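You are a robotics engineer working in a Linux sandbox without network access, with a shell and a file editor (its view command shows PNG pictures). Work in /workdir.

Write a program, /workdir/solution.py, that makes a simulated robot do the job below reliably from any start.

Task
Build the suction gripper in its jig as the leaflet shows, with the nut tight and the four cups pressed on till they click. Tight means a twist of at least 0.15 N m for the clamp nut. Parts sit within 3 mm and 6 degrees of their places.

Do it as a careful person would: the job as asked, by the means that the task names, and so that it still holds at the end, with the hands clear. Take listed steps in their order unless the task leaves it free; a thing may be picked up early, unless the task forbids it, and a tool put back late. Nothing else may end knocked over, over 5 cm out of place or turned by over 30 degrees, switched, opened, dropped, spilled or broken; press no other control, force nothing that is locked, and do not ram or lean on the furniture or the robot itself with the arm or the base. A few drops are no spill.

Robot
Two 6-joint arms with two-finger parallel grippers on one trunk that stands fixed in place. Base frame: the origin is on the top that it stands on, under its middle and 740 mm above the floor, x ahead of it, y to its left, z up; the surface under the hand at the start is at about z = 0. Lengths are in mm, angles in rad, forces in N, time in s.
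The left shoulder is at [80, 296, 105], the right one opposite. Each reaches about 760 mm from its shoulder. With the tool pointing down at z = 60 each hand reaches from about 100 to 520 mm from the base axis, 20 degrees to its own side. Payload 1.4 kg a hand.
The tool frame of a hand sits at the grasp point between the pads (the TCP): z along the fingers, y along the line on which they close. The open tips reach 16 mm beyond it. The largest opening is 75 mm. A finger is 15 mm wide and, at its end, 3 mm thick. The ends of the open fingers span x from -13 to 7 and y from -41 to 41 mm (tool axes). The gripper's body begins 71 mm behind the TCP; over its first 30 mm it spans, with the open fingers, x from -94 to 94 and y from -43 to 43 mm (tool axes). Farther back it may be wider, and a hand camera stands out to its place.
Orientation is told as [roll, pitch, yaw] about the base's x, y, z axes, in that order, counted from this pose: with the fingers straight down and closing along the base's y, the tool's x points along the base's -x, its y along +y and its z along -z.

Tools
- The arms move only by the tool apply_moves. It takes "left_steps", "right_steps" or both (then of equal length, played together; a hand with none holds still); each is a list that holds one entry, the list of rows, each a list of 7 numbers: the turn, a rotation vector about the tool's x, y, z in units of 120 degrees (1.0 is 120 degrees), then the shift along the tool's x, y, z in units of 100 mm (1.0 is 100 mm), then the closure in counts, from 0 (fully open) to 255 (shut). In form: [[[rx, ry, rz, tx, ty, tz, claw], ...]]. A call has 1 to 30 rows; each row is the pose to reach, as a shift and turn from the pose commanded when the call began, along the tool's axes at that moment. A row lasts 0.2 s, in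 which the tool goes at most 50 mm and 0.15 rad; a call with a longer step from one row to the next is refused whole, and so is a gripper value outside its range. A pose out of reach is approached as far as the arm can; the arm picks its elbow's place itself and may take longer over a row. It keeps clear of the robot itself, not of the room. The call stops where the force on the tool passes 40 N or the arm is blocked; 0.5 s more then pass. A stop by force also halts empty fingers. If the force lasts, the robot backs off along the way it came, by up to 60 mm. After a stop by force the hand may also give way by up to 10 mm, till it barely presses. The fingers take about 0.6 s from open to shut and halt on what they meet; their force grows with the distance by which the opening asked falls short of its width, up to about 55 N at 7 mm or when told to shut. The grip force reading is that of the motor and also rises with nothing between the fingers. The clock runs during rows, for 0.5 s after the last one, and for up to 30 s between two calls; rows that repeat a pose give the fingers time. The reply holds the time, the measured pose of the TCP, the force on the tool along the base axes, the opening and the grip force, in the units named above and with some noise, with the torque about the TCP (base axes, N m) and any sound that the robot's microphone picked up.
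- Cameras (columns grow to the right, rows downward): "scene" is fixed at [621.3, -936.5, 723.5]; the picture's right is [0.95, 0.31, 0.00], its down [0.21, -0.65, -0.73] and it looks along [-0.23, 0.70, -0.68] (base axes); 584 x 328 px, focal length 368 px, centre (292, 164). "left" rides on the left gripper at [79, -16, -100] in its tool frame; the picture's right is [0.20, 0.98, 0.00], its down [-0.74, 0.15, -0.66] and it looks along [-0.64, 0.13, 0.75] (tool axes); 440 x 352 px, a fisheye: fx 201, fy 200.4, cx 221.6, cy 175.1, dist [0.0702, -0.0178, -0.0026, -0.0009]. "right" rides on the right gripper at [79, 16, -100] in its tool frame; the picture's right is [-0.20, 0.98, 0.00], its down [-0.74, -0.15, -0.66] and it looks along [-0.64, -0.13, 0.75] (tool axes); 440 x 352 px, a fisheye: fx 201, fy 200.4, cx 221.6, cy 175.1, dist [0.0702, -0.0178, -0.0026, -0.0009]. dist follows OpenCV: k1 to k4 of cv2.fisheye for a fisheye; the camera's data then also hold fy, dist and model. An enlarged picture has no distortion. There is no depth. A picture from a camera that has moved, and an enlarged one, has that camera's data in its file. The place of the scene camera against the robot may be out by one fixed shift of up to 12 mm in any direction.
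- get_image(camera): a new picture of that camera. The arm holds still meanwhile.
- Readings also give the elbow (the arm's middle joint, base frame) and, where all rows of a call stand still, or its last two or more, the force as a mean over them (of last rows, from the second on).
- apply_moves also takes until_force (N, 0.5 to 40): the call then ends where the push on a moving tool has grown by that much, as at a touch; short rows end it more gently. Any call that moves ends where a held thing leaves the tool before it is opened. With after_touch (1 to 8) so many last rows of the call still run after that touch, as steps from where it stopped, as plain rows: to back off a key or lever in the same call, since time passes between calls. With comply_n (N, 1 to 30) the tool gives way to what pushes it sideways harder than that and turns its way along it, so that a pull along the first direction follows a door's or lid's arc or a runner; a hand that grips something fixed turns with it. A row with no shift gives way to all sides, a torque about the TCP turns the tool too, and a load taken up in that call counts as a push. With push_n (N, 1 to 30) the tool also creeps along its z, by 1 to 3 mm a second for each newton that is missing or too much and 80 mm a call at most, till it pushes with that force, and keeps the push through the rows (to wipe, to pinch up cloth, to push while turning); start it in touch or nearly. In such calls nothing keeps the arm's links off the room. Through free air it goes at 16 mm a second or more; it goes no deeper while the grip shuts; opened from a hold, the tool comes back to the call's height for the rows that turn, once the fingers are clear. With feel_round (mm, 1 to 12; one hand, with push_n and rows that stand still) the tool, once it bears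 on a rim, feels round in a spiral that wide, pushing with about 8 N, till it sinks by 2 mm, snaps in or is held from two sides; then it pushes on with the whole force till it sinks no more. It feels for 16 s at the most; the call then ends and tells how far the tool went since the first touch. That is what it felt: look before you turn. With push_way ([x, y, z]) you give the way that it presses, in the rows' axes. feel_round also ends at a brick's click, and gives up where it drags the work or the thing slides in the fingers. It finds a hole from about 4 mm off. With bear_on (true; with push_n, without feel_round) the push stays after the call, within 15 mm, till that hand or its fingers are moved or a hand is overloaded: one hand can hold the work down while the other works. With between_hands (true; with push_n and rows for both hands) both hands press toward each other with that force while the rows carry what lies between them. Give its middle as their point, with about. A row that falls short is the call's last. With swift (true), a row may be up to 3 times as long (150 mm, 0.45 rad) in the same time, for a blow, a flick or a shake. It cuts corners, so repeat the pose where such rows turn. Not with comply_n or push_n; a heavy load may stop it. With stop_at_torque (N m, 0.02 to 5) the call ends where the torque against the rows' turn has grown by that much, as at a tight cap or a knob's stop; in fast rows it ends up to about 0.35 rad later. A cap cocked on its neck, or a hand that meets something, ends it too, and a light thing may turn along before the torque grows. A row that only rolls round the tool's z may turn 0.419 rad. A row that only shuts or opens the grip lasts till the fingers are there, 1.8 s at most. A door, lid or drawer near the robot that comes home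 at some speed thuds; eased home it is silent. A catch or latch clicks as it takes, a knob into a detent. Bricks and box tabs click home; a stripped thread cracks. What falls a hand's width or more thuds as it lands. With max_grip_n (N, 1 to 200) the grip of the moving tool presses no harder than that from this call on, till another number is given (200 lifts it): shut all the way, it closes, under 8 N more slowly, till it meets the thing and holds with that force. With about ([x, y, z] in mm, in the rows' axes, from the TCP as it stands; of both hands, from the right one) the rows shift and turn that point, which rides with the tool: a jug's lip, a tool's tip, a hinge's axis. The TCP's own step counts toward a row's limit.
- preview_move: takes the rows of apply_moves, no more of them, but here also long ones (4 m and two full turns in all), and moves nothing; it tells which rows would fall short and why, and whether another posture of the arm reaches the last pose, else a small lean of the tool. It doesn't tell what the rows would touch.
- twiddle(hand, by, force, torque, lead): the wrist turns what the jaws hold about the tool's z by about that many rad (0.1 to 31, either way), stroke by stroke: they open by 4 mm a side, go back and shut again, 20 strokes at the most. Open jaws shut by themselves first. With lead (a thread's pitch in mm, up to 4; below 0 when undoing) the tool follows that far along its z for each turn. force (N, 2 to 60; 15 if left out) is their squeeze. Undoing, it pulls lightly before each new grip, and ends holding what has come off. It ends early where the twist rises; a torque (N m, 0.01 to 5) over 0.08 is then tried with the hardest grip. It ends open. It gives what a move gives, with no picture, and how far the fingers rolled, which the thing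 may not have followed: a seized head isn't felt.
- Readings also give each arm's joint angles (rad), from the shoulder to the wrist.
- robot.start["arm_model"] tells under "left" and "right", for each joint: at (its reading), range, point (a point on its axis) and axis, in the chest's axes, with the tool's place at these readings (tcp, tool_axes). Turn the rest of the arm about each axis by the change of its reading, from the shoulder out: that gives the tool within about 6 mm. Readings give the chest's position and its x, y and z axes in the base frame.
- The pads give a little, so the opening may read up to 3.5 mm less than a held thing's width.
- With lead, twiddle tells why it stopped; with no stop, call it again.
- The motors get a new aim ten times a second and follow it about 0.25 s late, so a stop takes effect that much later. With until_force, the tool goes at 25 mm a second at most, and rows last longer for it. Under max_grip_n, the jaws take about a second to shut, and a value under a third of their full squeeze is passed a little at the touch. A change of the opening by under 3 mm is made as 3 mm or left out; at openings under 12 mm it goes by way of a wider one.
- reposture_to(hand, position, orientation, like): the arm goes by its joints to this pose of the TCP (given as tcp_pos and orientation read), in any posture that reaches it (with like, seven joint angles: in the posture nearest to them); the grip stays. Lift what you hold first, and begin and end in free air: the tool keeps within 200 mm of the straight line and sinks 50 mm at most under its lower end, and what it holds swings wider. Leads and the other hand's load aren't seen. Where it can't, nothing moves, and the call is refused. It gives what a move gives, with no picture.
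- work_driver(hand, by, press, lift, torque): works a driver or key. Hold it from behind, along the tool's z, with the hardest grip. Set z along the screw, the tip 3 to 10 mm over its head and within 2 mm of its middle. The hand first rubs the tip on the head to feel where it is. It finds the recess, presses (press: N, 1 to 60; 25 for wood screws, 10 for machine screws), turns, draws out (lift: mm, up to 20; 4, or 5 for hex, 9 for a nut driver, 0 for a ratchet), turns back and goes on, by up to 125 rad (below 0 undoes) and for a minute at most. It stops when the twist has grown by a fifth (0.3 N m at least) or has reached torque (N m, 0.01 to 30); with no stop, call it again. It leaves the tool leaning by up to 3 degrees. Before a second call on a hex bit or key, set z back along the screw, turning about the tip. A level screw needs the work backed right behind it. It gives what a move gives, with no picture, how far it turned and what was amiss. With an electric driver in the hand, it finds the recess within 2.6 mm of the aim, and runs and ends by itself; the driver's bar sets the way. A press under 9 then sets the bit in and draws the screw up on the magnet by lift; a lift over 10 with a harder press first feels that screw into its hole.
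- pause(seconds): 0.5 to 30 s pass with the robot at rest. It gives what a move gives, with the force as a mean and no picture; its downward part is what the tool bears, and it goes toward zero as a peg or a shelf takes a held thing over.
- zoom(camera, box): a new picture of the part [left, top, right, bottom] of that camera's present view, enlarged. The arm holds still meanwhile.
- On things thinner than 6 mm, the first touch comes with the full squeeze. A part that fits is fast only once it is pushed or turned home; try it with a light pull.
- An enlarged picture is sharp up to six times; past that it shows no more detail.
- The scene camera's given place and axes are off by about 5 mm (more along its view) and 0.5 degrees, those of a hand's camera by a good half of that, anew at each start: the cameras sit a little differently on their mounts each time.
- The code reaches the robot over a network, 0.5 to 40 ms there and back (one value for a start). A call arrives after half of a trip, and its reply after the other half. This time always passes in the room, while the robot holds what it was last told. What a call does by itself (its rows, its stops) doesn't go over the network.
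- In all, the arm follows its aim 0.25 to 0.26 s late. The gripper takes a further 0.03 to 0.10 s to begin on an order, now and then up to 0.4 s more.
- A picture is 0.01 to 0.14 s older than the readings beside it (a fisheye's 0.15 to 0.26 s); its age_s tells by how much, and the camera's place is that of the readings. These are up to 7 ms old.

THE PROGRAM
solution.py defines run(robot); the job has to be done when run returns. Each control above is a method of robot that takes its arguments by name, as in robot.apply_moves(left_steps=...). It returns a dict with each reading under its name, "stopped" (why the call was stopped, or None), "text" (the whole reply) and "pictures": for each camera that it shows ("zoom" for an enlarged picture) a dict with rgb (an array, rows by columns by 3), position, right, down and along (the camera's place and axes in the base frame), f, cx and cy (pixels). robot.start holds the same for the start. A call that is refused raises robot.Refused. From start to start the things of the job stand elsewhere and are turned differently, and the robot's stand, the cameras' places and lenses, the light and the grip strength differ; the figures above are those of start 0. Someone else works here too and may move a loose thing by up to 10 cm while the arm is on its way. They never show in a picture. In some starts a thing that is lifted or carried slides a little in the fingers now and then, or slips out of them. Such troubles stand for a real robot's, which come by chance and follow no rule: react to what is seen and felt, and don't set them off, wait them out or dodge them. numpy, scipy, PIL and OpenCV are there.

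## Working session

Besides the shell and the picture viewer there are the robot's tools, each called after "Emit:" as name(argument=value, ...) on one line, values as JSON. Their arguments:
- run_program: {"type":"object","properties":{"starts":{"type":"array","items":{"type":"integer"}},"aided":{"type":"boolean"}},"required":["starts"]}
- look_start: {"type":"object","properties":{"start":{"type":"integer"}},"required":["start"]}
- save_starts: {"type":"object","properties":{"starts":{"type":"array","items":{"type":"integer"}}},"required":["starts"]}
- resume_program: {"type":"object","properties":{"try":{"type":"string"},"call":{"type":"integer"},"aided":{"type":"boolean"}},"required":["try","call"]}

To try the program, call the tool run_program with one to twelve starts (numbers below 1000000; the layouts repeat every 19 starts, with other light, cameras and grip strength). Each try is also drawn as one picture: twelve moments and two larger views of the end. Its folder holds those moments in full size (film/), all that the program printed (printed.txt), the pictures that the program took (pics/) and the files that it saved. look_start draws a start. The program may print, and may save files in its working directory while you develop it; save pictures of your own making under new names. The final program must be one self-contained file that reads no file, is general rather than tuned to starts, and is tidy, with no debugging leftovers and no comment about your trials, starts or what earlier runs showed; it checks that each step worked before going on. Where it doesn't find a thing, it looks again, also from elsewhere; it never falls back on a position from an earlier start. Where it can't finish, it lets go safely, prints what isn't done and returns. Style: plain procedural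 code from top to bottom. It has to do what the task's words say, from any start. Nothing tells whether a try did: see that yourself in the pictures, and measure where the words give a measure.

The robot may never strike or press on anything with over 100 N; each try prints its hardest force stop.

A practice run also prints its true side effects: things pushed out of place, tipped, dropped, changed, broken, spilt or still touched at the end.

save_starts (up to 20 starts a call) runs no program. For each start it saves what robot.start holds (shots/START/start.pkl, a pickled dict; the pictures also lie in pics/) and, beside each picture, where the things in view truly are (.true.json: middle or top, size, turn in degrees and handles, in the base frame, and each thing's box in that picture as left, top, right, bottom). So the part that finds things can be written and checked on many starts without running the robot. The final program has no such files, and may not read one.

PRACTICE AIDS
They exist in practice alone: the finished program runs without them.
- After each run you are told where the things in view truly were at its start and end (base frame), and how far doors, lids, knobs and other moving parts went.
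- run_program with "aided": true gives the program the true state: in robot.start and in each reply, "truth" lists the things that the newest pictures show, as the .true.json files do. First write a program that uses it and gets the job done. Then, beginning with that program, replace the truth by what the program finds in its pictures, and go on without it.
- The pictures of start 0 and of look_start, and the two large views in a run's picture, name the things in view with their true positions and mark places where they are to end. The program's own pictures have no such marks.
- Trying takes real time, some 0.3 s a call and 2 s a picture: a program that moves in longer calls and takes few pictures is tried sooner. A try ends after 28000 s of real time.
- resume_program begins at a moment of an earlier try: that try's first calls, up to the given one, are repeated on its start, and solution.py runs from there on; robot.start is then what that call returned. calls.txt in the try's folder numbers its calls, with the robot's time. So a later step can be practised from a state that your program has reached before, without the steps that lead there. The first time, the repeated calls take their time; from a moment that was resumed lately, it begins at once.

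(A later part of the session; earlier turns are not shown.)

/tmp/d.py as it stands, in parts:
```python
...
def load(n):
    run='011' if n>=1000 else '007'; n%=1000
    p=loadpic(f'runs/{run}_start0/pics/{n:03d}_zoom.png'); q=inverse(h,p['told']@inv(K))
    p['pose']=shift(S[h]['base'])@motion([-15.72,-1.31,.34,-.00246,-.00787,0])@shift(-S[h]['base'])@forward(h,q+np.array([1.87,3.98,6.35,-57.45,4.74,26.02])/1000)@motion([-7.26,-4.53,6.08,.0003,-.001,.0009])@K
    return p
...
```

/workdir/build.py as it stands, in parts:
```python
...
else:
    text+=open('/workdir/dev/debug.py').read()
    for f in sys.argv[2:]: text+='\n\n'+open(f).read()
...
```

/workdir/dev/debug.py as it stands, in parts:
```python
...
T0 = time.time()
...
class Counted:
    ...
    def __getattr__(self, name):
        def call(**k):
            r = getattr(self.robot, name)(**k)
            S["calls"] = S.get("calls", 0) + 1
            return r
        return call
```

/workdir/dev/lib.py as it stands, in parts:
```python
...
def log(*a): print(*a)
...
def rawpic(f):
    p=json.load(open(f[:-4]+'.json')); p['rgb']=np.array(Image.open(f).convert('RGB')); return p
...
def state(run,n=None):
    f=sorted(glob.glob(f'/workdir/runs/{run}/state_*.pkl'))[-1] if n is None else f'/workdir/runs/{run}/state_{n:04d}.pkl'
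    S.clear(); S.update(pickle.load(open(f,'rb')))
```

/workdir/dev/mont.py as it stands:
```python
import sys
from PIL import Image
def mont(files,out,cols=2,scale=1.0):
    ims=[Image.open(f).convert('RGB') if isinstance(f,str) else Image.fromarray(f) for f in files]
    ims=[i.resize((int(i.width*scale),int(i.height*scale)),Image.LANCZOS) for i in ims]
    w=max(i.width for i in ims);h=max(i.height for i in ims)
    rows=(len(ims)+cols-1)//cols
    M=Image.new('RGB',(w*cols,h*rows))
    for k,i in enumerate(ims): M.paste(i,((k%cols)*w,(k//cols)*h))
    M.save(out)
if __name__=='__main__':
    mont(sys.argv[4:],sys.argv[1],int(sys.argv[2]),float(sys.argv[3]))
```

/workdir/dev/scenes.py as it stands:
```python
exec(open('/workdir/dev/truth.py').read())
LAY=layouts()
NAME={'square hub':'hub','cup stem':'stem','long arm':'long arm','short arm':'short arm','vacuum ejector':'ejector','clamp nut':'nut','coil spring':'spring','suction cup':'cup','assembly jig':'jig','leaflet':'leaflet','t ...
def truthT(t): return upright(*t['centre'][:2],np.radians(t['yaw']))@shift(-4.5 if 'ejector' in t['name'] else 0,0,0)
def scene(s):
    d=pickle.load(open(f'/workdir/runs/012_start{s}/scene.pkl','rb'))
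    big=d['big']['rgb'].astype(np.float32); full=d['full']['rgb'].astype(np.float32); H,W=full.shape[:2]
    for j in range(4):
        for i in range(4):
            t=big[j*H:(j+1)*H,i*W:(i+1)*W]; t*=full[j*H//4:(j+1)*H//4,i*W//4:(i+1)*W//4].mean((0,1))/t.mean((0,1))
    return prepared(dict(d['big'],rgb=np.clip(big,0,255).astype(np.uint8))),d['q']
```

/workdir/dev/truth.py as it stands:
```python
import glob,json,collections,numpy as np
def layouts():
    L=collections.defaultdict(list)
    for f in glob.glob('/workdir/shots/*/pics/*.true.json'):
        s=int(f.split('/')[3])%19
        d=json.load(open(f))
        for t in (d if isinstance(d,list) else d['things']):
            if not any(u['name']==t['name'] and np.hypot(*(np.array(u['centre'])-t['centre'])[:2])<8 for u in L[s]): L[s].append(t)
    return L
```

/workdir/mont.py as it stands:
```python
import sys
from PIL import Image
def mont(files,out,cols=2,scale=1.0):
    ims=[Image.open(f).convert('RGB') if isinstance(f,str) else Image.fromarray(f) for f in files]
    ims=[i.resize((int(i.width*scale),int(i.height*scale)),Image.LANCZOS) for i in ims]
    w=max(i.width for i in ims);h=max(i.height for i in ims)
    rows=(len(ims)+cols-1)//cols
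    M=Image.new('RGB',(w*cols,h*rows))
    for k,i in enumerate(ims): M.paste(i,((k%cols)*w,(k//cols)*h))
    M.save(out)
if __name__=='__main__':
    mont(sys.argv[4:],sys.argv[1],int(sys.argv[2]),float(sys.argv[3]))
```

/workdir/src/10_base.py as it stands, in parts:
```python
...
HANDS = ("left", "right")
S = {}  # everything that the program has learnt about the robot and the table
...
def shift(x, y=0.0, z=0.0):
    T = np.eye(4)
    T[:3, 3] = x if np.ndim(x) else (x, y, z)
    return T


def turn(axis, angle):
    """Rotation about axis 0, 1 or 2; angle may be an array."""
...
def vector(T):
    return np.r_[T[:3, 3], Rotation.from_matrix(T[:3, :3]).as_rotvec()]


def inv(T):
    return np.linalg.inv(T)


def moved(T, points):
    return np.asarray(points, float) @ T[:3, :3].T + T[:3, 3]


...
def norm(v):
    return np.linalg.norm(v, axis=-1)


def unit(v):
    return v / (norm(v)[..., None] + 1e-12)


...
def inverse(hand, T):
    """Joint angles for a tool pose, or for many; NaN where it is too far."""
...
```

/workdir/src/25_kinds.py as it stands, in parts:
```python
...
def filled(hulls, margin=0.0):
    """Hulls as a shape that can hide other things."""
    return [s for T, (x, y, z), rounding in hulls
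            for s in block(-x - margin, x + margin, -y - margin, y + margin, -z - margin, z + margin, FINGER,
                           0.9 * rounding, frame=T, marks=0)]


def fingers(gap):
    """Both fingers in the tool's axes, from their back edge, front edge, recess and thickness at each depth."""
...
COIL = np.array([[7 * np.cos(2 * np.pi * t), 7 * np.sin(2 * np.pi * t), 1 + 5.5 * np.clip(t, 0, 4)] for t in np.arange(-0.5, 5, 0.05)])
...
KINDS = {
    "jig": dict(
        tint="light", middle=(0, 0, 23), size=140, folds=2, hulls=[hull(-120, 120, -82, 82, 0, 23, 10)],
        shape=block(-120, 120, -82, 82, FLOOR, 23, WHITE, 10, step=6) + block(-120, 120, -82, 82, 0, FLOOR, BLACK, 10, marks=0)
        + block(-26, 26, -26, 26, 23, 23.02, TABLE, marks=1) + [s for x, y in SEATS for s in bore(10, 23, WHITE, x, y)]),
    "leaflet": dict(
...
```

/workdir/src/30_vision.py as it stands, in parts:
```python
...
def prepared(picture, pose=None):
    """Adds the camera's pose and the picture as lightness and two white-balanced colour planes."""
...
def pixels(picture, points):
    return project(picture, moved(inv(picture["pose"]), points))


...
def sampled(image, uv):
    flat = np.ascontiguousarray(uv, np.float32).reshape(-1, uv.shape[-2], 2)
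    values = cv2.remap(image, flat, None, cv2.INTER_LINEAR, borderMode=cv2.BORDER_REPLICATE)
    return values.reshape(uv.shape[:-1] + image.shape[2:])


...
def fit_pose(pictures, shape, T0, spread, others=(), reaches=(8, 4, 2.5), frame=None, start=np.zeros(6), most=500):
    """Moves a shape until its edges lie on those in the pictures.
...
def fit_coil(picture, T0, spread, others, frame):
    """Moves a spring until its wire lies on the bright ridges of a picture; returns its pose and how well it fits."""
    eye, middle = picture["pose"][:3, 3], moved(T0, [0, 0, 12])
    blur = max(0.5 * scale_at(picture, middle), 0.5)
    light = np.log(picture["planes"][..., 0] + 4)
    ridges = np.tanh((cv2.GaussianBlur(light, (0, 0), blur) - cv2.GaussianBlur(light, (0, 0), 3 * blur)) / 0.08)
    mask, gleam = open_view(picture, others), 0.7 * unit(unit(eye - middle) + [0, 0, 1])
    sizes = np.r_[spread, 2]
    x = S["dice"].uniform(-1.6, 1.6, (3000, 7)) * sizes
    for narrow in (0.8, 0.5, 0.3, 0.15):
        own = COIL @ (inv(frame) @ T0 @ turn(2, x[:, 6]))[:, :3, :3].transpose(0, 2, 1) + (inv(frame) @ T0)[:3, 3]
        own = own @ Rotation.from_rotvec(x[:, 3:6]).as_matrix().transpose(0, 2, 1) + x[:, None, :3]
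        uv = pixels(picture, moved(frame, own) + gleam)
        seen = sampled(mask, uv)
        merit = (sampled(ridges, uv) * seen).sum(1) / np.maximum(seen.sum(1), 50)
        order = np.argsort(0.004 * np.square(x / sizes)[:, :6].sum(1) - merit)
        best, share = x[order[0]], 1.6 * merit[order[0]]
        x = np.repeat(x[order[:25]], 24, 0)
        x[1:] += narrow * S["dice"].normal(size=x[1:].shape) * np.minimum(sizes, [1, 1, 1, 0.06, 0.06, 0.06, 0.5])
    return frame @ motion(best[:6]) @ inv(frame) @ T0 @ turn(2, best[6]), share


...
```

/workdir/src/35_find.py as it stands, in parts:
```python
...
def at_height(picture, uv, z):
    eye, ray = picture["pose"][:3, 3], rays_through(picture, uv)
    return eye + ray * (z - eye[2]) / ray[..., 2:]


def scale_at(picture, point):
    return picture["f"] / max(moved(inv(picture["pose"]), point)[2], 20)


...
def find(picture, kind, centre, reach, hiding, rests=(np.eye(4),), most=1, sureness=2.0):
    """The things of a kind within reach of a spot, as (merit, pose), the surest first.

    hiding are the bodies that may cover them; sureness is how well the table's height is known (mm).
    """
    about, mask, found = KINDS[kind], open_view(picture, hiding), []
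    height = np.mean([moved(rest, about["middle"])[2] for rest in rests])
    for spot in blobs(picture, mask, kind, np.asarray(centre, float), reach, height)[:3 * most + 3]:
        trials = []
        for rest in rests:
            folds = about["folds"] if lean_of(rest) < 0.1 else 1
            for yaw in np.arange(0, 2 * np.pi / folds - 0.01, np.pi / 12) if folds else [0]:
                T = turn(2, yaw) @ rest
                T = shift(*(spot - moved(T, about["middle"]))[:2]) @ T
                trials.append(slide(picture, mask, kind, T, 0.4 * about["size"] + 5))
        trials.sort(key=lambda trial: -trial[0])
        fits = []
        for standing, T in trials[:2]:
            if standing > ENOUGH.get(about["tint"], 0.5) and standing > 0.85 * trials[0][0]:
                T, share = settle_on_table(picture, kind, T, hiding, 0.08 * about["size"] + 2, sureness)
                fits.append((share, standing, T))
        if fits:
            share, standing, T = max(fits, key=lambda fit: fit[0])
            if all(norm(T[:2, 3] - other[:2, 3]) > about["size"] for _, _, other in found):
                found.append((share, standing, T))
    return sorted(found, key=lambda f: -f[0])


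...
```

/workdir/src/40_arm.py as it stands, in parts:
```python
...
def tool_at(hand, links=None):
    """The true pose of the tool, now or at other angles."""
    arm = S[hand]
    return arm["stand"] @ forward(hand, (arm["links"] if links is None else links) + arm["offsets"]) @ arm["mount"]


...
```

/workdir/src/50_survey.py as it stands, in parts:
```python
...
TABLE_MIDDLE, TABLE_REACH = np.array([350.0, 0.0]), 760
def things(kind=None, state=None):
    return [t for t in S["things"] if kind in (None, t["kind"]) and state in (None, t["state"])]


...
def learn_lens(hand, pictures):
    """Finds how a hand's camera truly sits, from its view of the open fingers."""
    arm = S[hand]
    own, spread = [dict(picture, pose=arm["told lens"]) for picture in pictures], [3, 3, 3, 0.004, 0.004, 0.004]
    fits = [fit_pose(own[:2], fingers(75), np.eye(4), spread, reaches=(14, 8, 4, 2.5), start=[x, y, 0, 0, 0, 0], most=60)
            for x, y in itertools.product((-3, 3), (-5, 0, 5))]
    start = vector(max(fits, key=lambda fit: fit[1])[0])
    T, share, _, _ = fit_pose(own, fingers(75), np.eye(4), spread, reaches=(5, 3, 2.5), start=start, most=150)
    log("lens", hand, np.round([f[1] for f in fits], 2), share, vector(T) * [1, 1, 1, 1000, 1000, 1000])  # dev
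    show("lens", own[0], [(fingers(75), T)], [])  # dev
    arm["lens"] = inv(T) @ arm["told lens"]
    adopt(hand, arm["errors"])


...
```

View /tmp/a.jpg

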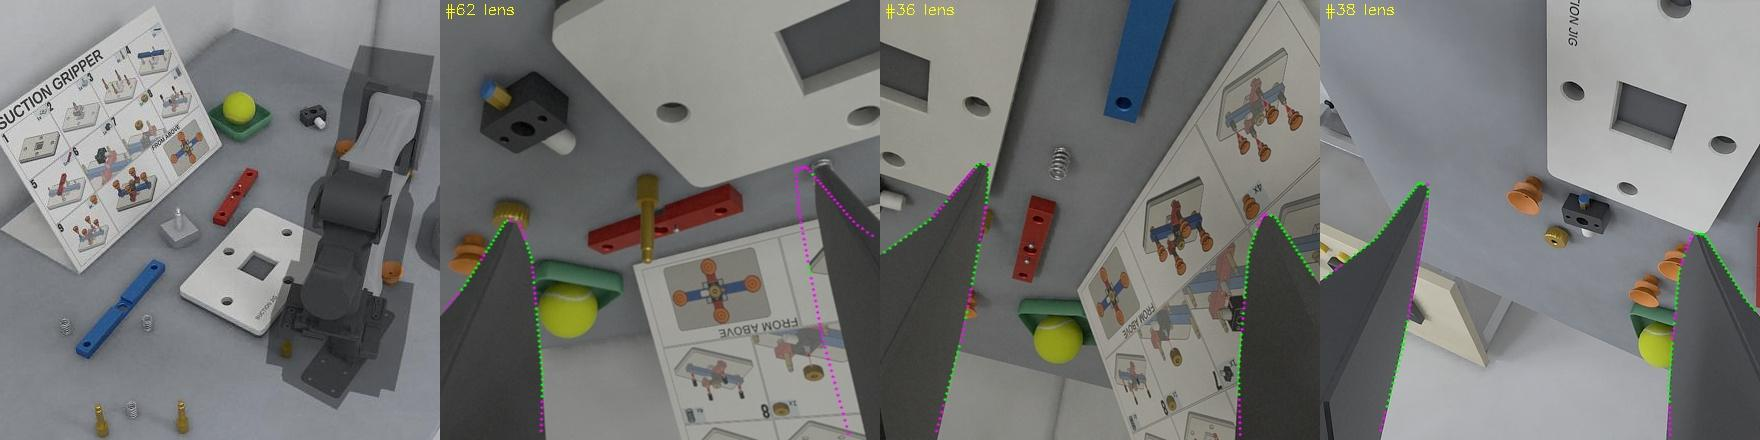

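```bash
cd /workdir && cat > dev/ed.py <<'E'
def sub(f,a,b,n=1):
    f='/workdir/'+f; t=open(f).read(); assert t.count(a)>=1,(f,a); open(f,'w').write(t.replace(a,b) if n==0 else t.replace(a,b,n))
def cut(f,a,b,new):
    f='/workdir/'+f; t=open(f).read(); i=t.index(a); j=t.index(b,i) if b else len(t); open(f,'w').write(t[:i]+new+t[j:])
E
python3 - <<'E'
exec(open('/workdir/dev/ed.py').read())
sub('src/35_find.py','0.4 * about["size"] + 5','0.8 * about["size"] + 2')
cut('src/30_vision.py','    ridges = np.tanh','    mask, gleam','''    fine, coarse = cv2.GaussianBlur(light, (0, 0), blur), cv2.GaussianBlur(light, (0, 0), 3 * blur)
    ridges = np.tanh((fine - coarse - np.float32(2 * blur) * np.hypot(*np.gradient(coarse))) / 0.08)
''')
cut('src/50_survey.py','    own, spread = [dict','    log("lens"','''    own, shape, lens = [dict(picture, pose=arm["told lens"]) for picture in pictures], fingers(75), arm["told lens"]
    spread = [4, 4, 8, 0.005, 0.005, 0.005]
    fits = [fit_pose(own[:2], shape, np.eye(4), spread, (), (20, 10, 5, 2.5), lens, [x, 0, z, 0, 0, 0], 60)
            for x, z in itertools.product((-4, 0, 4), (-8, 0, 8))]
    start = vector(inv(lens) @ max(fits, key=lambda fit: fit[1])[0] @ lens)
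    T, share, _, _ = fit_pose(own, shape, np.eye(4), spread, (), (5, 3, 2.5), lens, start, 150)
''')
E
cat > /tmp/d1.py <<'E'
exec(open('/workdir/dev/lib.py').read()); exec(open('/workdir/dev/scenes.py').read())
for run,n in (('015_start7',66),('015_start3',63),('015_start3',65),('015_start3',67),('015_start0',64)):
    state(run); p=prepared(rawpic(glob.glob(f'/workdir/runs/{run}/pics/{n:03d}*.png')[0]))
    h='right' if n!=67 else 'right'; tool=p['told']@inv(S[h]['told lens']); q=inverse(h,tool); S[h]['links']=q; p['pose']=tool_at(h)@S[h]['lens']
    tr=[t['pose'][:2,3] for t in things('spring')]
    hid=[(filled(KINDS[t['kind']]['hulls'],2),t['pose']) for t in things(state='fixed') if t['kind']!='wall']+[(fingers(75),tool_at(h))]
    c=at_height(p,np.array([220.,220]),0)
    print(run,n,[(round(float(a),2),round(float(b),2),T[:2,3].round().astype(int).tolist()) for a,b,T in find(p,'spring',c,220,hid,most=3,sureness=3)])
    print('   true',[t['centre'][:2] for t in LAY[int(run.split('start')[1])] if 'spring' in t['name']])
JJ=pickle.load(open('/workdir/dev/jigs.pkl','rb'))
for s in (0,2,3,25):
    p=scene(s)[0]
    tr=[t['centre'][:2] for t in LAY[s%19] if 'spring' in t['name']]
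    f=find(p,'spring',TABLE_MIDDLE,500,[(filled(KINDS['leaflet']['hulls'],20),JJ[s]@shift(-30,330,0)),(filled(KINDS['jig']['hulls'],2),JJ[s])],most=4,sureness=3)
    print(s,[(round(float(a),2),round(float(b),2),int(min(norm(np.array(tr)-T[:2,3])))) for a,b,T in f[:7]])
state('015_start0')
for h,ns in (('right',range(38,50)),('left',range(19,33))):
    ps=[prepared(rawpic(f)) for n in ns for f in glob.glob(f'/workdir/runs/015_start0/pics/{n:03d}*.png')]
    learn_lens(h,[p for p in ps if 380<p['f']<470][:4])
E
python3 /tmp/d1.py
```

```text
Traceback (most recent call last):
  File "/tmp/d1.py", line 3, in <module>
    state(run); p=prepared(rawpic(glob.glob(f'/workdir/runs/{run}/pics/{n:03d}*.png')[0]))
                                  ~~~~~~~~~~~~~~~~~~~~~~~~~~~~~~~~~~~~~~~~~~~~~~~~~~~^^^
IndexError: list index out of range
```

```bash
cd /workdir && ls runs/015_start7/pics | grep png | tr '\n' ' '; wc -l runs/015_start7/calls.txt; tail -4 runs/015_start7/calls.txt
```

```text
000_left.png 000_right.png 000_scene.png 007_scene.png 008_zoom.png 009_zoom.png 010_zoom.png 011_zoom.png 012_zoom.png 013_zoom.png 014_zoom.png 015_zoom.png 016_zoom.png 017_zoom.png 018_zoom.png 019_zoom.png 020_zoom.png 021_zoom.png 022_zoom.png 025_zoom.png 026_zoom.png 028_zoom.png 029_zoom.png 032_zoom.png 033_zoom.png 036_zoom.png 037_zoom.png 039_zoom.png 042_zoom.png 044_zoom.png 050_zoom.png 051_zoom.png 053_zoom.png 054_zoom.png 057_zoom.png 058_zoom.png 060_zoom.png 061_zoom.png 064_zoom.png 067_zoom.png 069_zoom.png 072_zoom.png 074_zoom.png 077_zoom.png 079_zoom.png 66 runs/015_start7/calls.txt
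63 103.4 s apply_moves
64 103.4 s zoom
65 108.5 s apply_moves
66 108.5 s zoom
```

```bash
cd /workdir && df -h /workdir | tail -1; python3 - <<'E'
exec(open('/workdir/dev/ed.py').read())
sub('dev/debug.py','''            S["calls"] = S.get("calls", 0) + 1
''','''            S["calls"] = S.get("calls", 0) + 1
            if name in ("zoom", "get_image"):
                self.n = self.__dict__.get("n", 0) + 1
                light = {k: ({a: b for a, b in v.items() if a != "fisheye"} if k in HANDS else v) for k, v in S.items() if k not in ("robot", "scene", "heard")}
                pickle.dump((self.n, light), open("meta_%04d.pkl" % S["calls"], "wb"))
''')
E
cat >> dev/lib.py <<'E'
def moment(run,call,hand=None):
    """S as it was when that call's picture was taken, and the picture"""
    n,light=pickle.load(open(f'/workdir/runs/{run}/meta_{call:04d}.pkl','rb')); S.clear(); S.update(light)
    f=[f for f in sorted(glob.glob(f'/workdir/runs/{run}/pics/*.png'),key=lambda f:int(os.path.basename(f).split('_')[0])) if not os.path.basename(f).startswith('000')][n-1]
    p=prepared(rawpic(f)); hand=hand or S['working']
    if hand!='scene': p['pose']=tool_at(hand)@S[hand]['lens']
    return p
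E
sed -i "s/(('015_start7',66),.*):/(('015_start7',-1),('015_start3',-4),('015_start3',-3),('015_start3',-2),('015_start0',-1)):/; s#glob.glob(f'/workdir/runs/{run}/pics/{n:03d}\*.png')\[0\]#sorted(glob.glob(f'/workdir/runs/{run}/pics/*.png'))[n]#; s/range(38,50)/range(48,66)/; s/range(19,33)/range(21,38)/" /tmp/d1.py; python3 /tmp/d1.py
```

```text
/dev/vda        252G  2.1G   80G   3% /
015_start7 -1 [(0.47, 0.41, [141, 70]), (0.38, 0.38, [205, 148]), (0.08, 0.26, [271, 180]), (0.05, 0.3, [256, 153]), (0.04, 0.28, [261, 196]), (0.01, 0.27, [258, 170]), (0.01, 0.34, [93, 194]), (-0.07, 0.35, [272, -26]), (-0.16, 0.37, [233, 116])]
   true [[199.0, 152.0], [72.0, 132.0]]
015_start3 -4 [(0.29, 0.34, [378, -33]), (0.03, 0.25, [412, 44]), (0.0, 0.29, [423, 56]), (-0.12, 0.34, [331, -18])]
   true [[514.0, 93.0], [266.0, 237.0], [358.0, 291.0], [380.0, -24.0]]
015_start3 -3 [(0.46, 0.36, [515, 87]), (0.22, 0.38, [376, -32]), (0.19, 0.35, [353, 280]), (-0.01, 0.27, [537, 280]), (-0.19, 0.28, [442, 94]), (-0.25, 0.29, [475, 70])]
   true [[514.0, 93.0], [266.0, 237.0], [358.0, 291.0], [380.0, -24.0]]
015_start3 -2 [(0.57, 0.34, [266, 234]), (0.42, 0.32, [360, 289]), (0.02, 0.31, [193, 423]), (-0.07, 0.35, [334, 196]), (-0.16, 0.36, [245, 183]), (-0.21, 0.38, [228, 180])]
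   true [[514.0, 93.0], [266.0, 237.0], [358.0, 291.0], [380.0, -24.0]]
015_start0 -1 [(0.0, 0.37, [196, -122]), (-0.05, 0.44, [231, 129]), (-0.1, 0.4, [166, 174]), (-0.12, 0.27, [416, 154]), (-0.14, 0.3, [228, 192]), (-0.28, 0.27, [161, 126]), (-0.34, 0.25, [269, 59])]
   true [[485.0, -137.0], [167.0, -193.0], [94.0, -60.0], [224.0, 133.0]]
0 [(0.53, 0.41, 13), (0.33, 0.43, 7), (0.29, 0.43, 12), (0.13, 0.37, 12), (-0.05, 0.54, 184), (-0.06, 0.41, 132), (-0.07, 0.51, 92)]
2 [(0.45, 0.33, 12), (0.19, 0.33, 8), (0.1, 0.33, 7), (0.08, 0.35, 15), (-0.05, 0.31, 226), (-0.07, 0.35, 222), (-0.09, 0.37, 46)]
3 [(0.0, 0.5, 17), (-0.04, 0.39, 185), (-0.05, 0.31, 232), (-0.07, 0.4, 302), (-0.1, 0.3, 439), (-0.1, 0.27, 162), (-0.11, 0.25, 344)]
25 [(0.5, 0.36, 22), (0.48, 0.35, 31), (0.38, 0.45, 19), (0.35, 0.39, 23), (0.32, 0.41, 20), (-0.04, 0.34, 149), (-0.04, 0.39, 140)]
lens right [0. 0. 0. 0. 0. 0. 0. 0. 0.] 0.0 [ 5.96 -2.85 -6.03 -0.    0.   -0.  ]Traceback (most recent call last):
  File "/tmp/d1.py", line 19, in <module>
    learn_lens(h,[p for p in ps if 380<p['f']<470][:4])
    ~~~~~~~~~~^^^^^^^^^^^^^^^^^^^^^^^^^^^^^^^^^^^^^^^^^
  File "/workdir/src/50_survey.py", line 204, in learn_lens
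    show("lens", own[0], [(fingers(75), T)], [])  # dev
                 ~~~^^^
IndexError: list index out of range
```

```bash
cd /workdir && cat > /tmp/d2.py <<'E'
exec(open('/workdir/dev/lib.py').read()); exec(open('/workdir/dev/scenes.py').read())
cases=[]
for run,n in (('015_start7',-1),('015_start3',-4),('015_start3',-3),('015_start3',-2),('015_start3',-1),('015_start0',-1)):
    state(run); p=prepared(rawpic(sorted(glob.glob(f'/workdir/runs/{run}/pics/*.png'))[n]))
    h='right'; tool=p['told']@inv(S[h]['told lens']); q=inverse(h,tool); S[h]['links']=q; p['pose']=tool_at(h)@S[h]['lens']
    hid=[(filled(KINDS[t['kind']]['hulls'],2),t['pose']) for t in things(state='fixed') if t['kind']!='wall']+[(fingers(75),tool_at(h))]
    s=int(run.split('start')[1]); tr=[t['centre'][:2] for t in LAY[s] if 'spring' in t['name']]+([[137,74],[89,-96]] if s==7 else [])
    for a,b,T in find(p,'spring',at_height(p,np.array([220.,220]),0),220,hid,most=3,sureness=3): cases.append((p,hid,T,min(norm(np.array(tr)-T[:2,3]))<17))
JJ=pickle.load(open('/workdir/dev/jigs.pkl','rb'))
for s in (0,2,3,25,5):
    p=scene(s)[0]; tr=[t['centre'][:2] for t in LAY[s%19] if 'spring' in t['name']]
    hid=[(filled(KINDS['leaflet']['hulls'],20),JJ[s]@shift(-30,330,0)),(filled(KINDS['jig']['hulls'],2),JJ[s])]
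    for a,b,T in find(p,'spring',TABLE_MIDDLE,500,hid,most=4,sureness=3): cases.append((p,hid,T,min(norm(np.array(tr)-T[:2,3]))<26))
def variant(p,hid,T0,g,k):
    eye,middle=p['pose'][:3,3],moved(T0,[0,0,12]); blur=max(.5*scale_at(p,middle),.5)
    u=pixels(p,middle).astype(int); light=np.log(p['planes'][...,0]+4)
    fine,coarse=cv2.GaussianBlur(light,(0,0),blur),cv2.GaussianBlur(light,(0,0),3*blur)
    R=np.tanh((fine-coarse-np.float32(g*blur)*np.hypot(*np.gradient(coarse)))/.08); gleam=.7*unit(unit(eye-middle)+[0,0,1])
    G=np.array(list(itertools.product(np.arange(-6,6.1,.75),np.arange(-6,6.1,.75),[0],np.arange(0,6.2,.52))))
    Q=COIL@turn(2,G[:,3])[:,:3,:3].transpose(0,2,1)+G[:,None,:3]+T0[:3,3]+gleam
    on=sampled(R,pixels(p,Q)); off=sampled(R,pixels(p,Q-[0,0,2.75]))[:,20:]
    return (on.mean(1)-k*off.mean(1)).max()
for g,k in ((0,0),(1,0),(2,0),(0,1),(0,.6),(1,.5),(1,1)):
    v=np.array([variant(*c[:3],g,k) for c in cases]); t=np.array([c[3] for c in cases])
    print(g,k,'true',np.sort(v[t])[:9],'median',np.median(v[t]).round(2),'false',np.sort(v[~t])[::-1][:6])
E
python3 /tmp/d2.py
```

```text
0 0 true [0.07 0.07 0.1  0.27 0.28 0.32 0.34 0.35 0.36] median 0.46 false [0.59 0.46 0.3  0.27 0.26 0.25]
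1 0 true [-0.05 -0.01  0.06  0.13  0.15  0.17  0.23  0.23  0.26] median 0.33 false [0.46 0.37 0.14 0.13 0.12 0.11]
2 0 true [-0.12 -0.07 -0.06  0.    0.03  0.05  0.08  0.11  0.11] median 0.2 false [ 0.27  0.26 -0.   -0.01 -0.01 -0.01]
0 1 true [0.06 0.21 0.27 0.39 0.46 0.48 0.48 0.5  0.5 ] median 0.54 false [0.61 0.22 0.19 0.19 0.18 0.17]
0 0.6 true [0.05 0.16 0.19 0.35 0.4  0.43 0.43 0.44 0.45] median 0.49 false [0.53 0.22 0.21 0.21 0.18 0.15]
1 0.5 true [0.02 0.07 0.13 0.25 0.34 0.34 0.35 0.36 0.38] median 0.41 false [0.48 0.22 0.15 0.12 0.11 0.09]
1 1 true [0.07 0.21 0.24 0.38 0.46 0.46 0.49 0.49 0.5 ] median 0.54 false [0.61 0.19 0.18 0.17 0.17 0.17]
```

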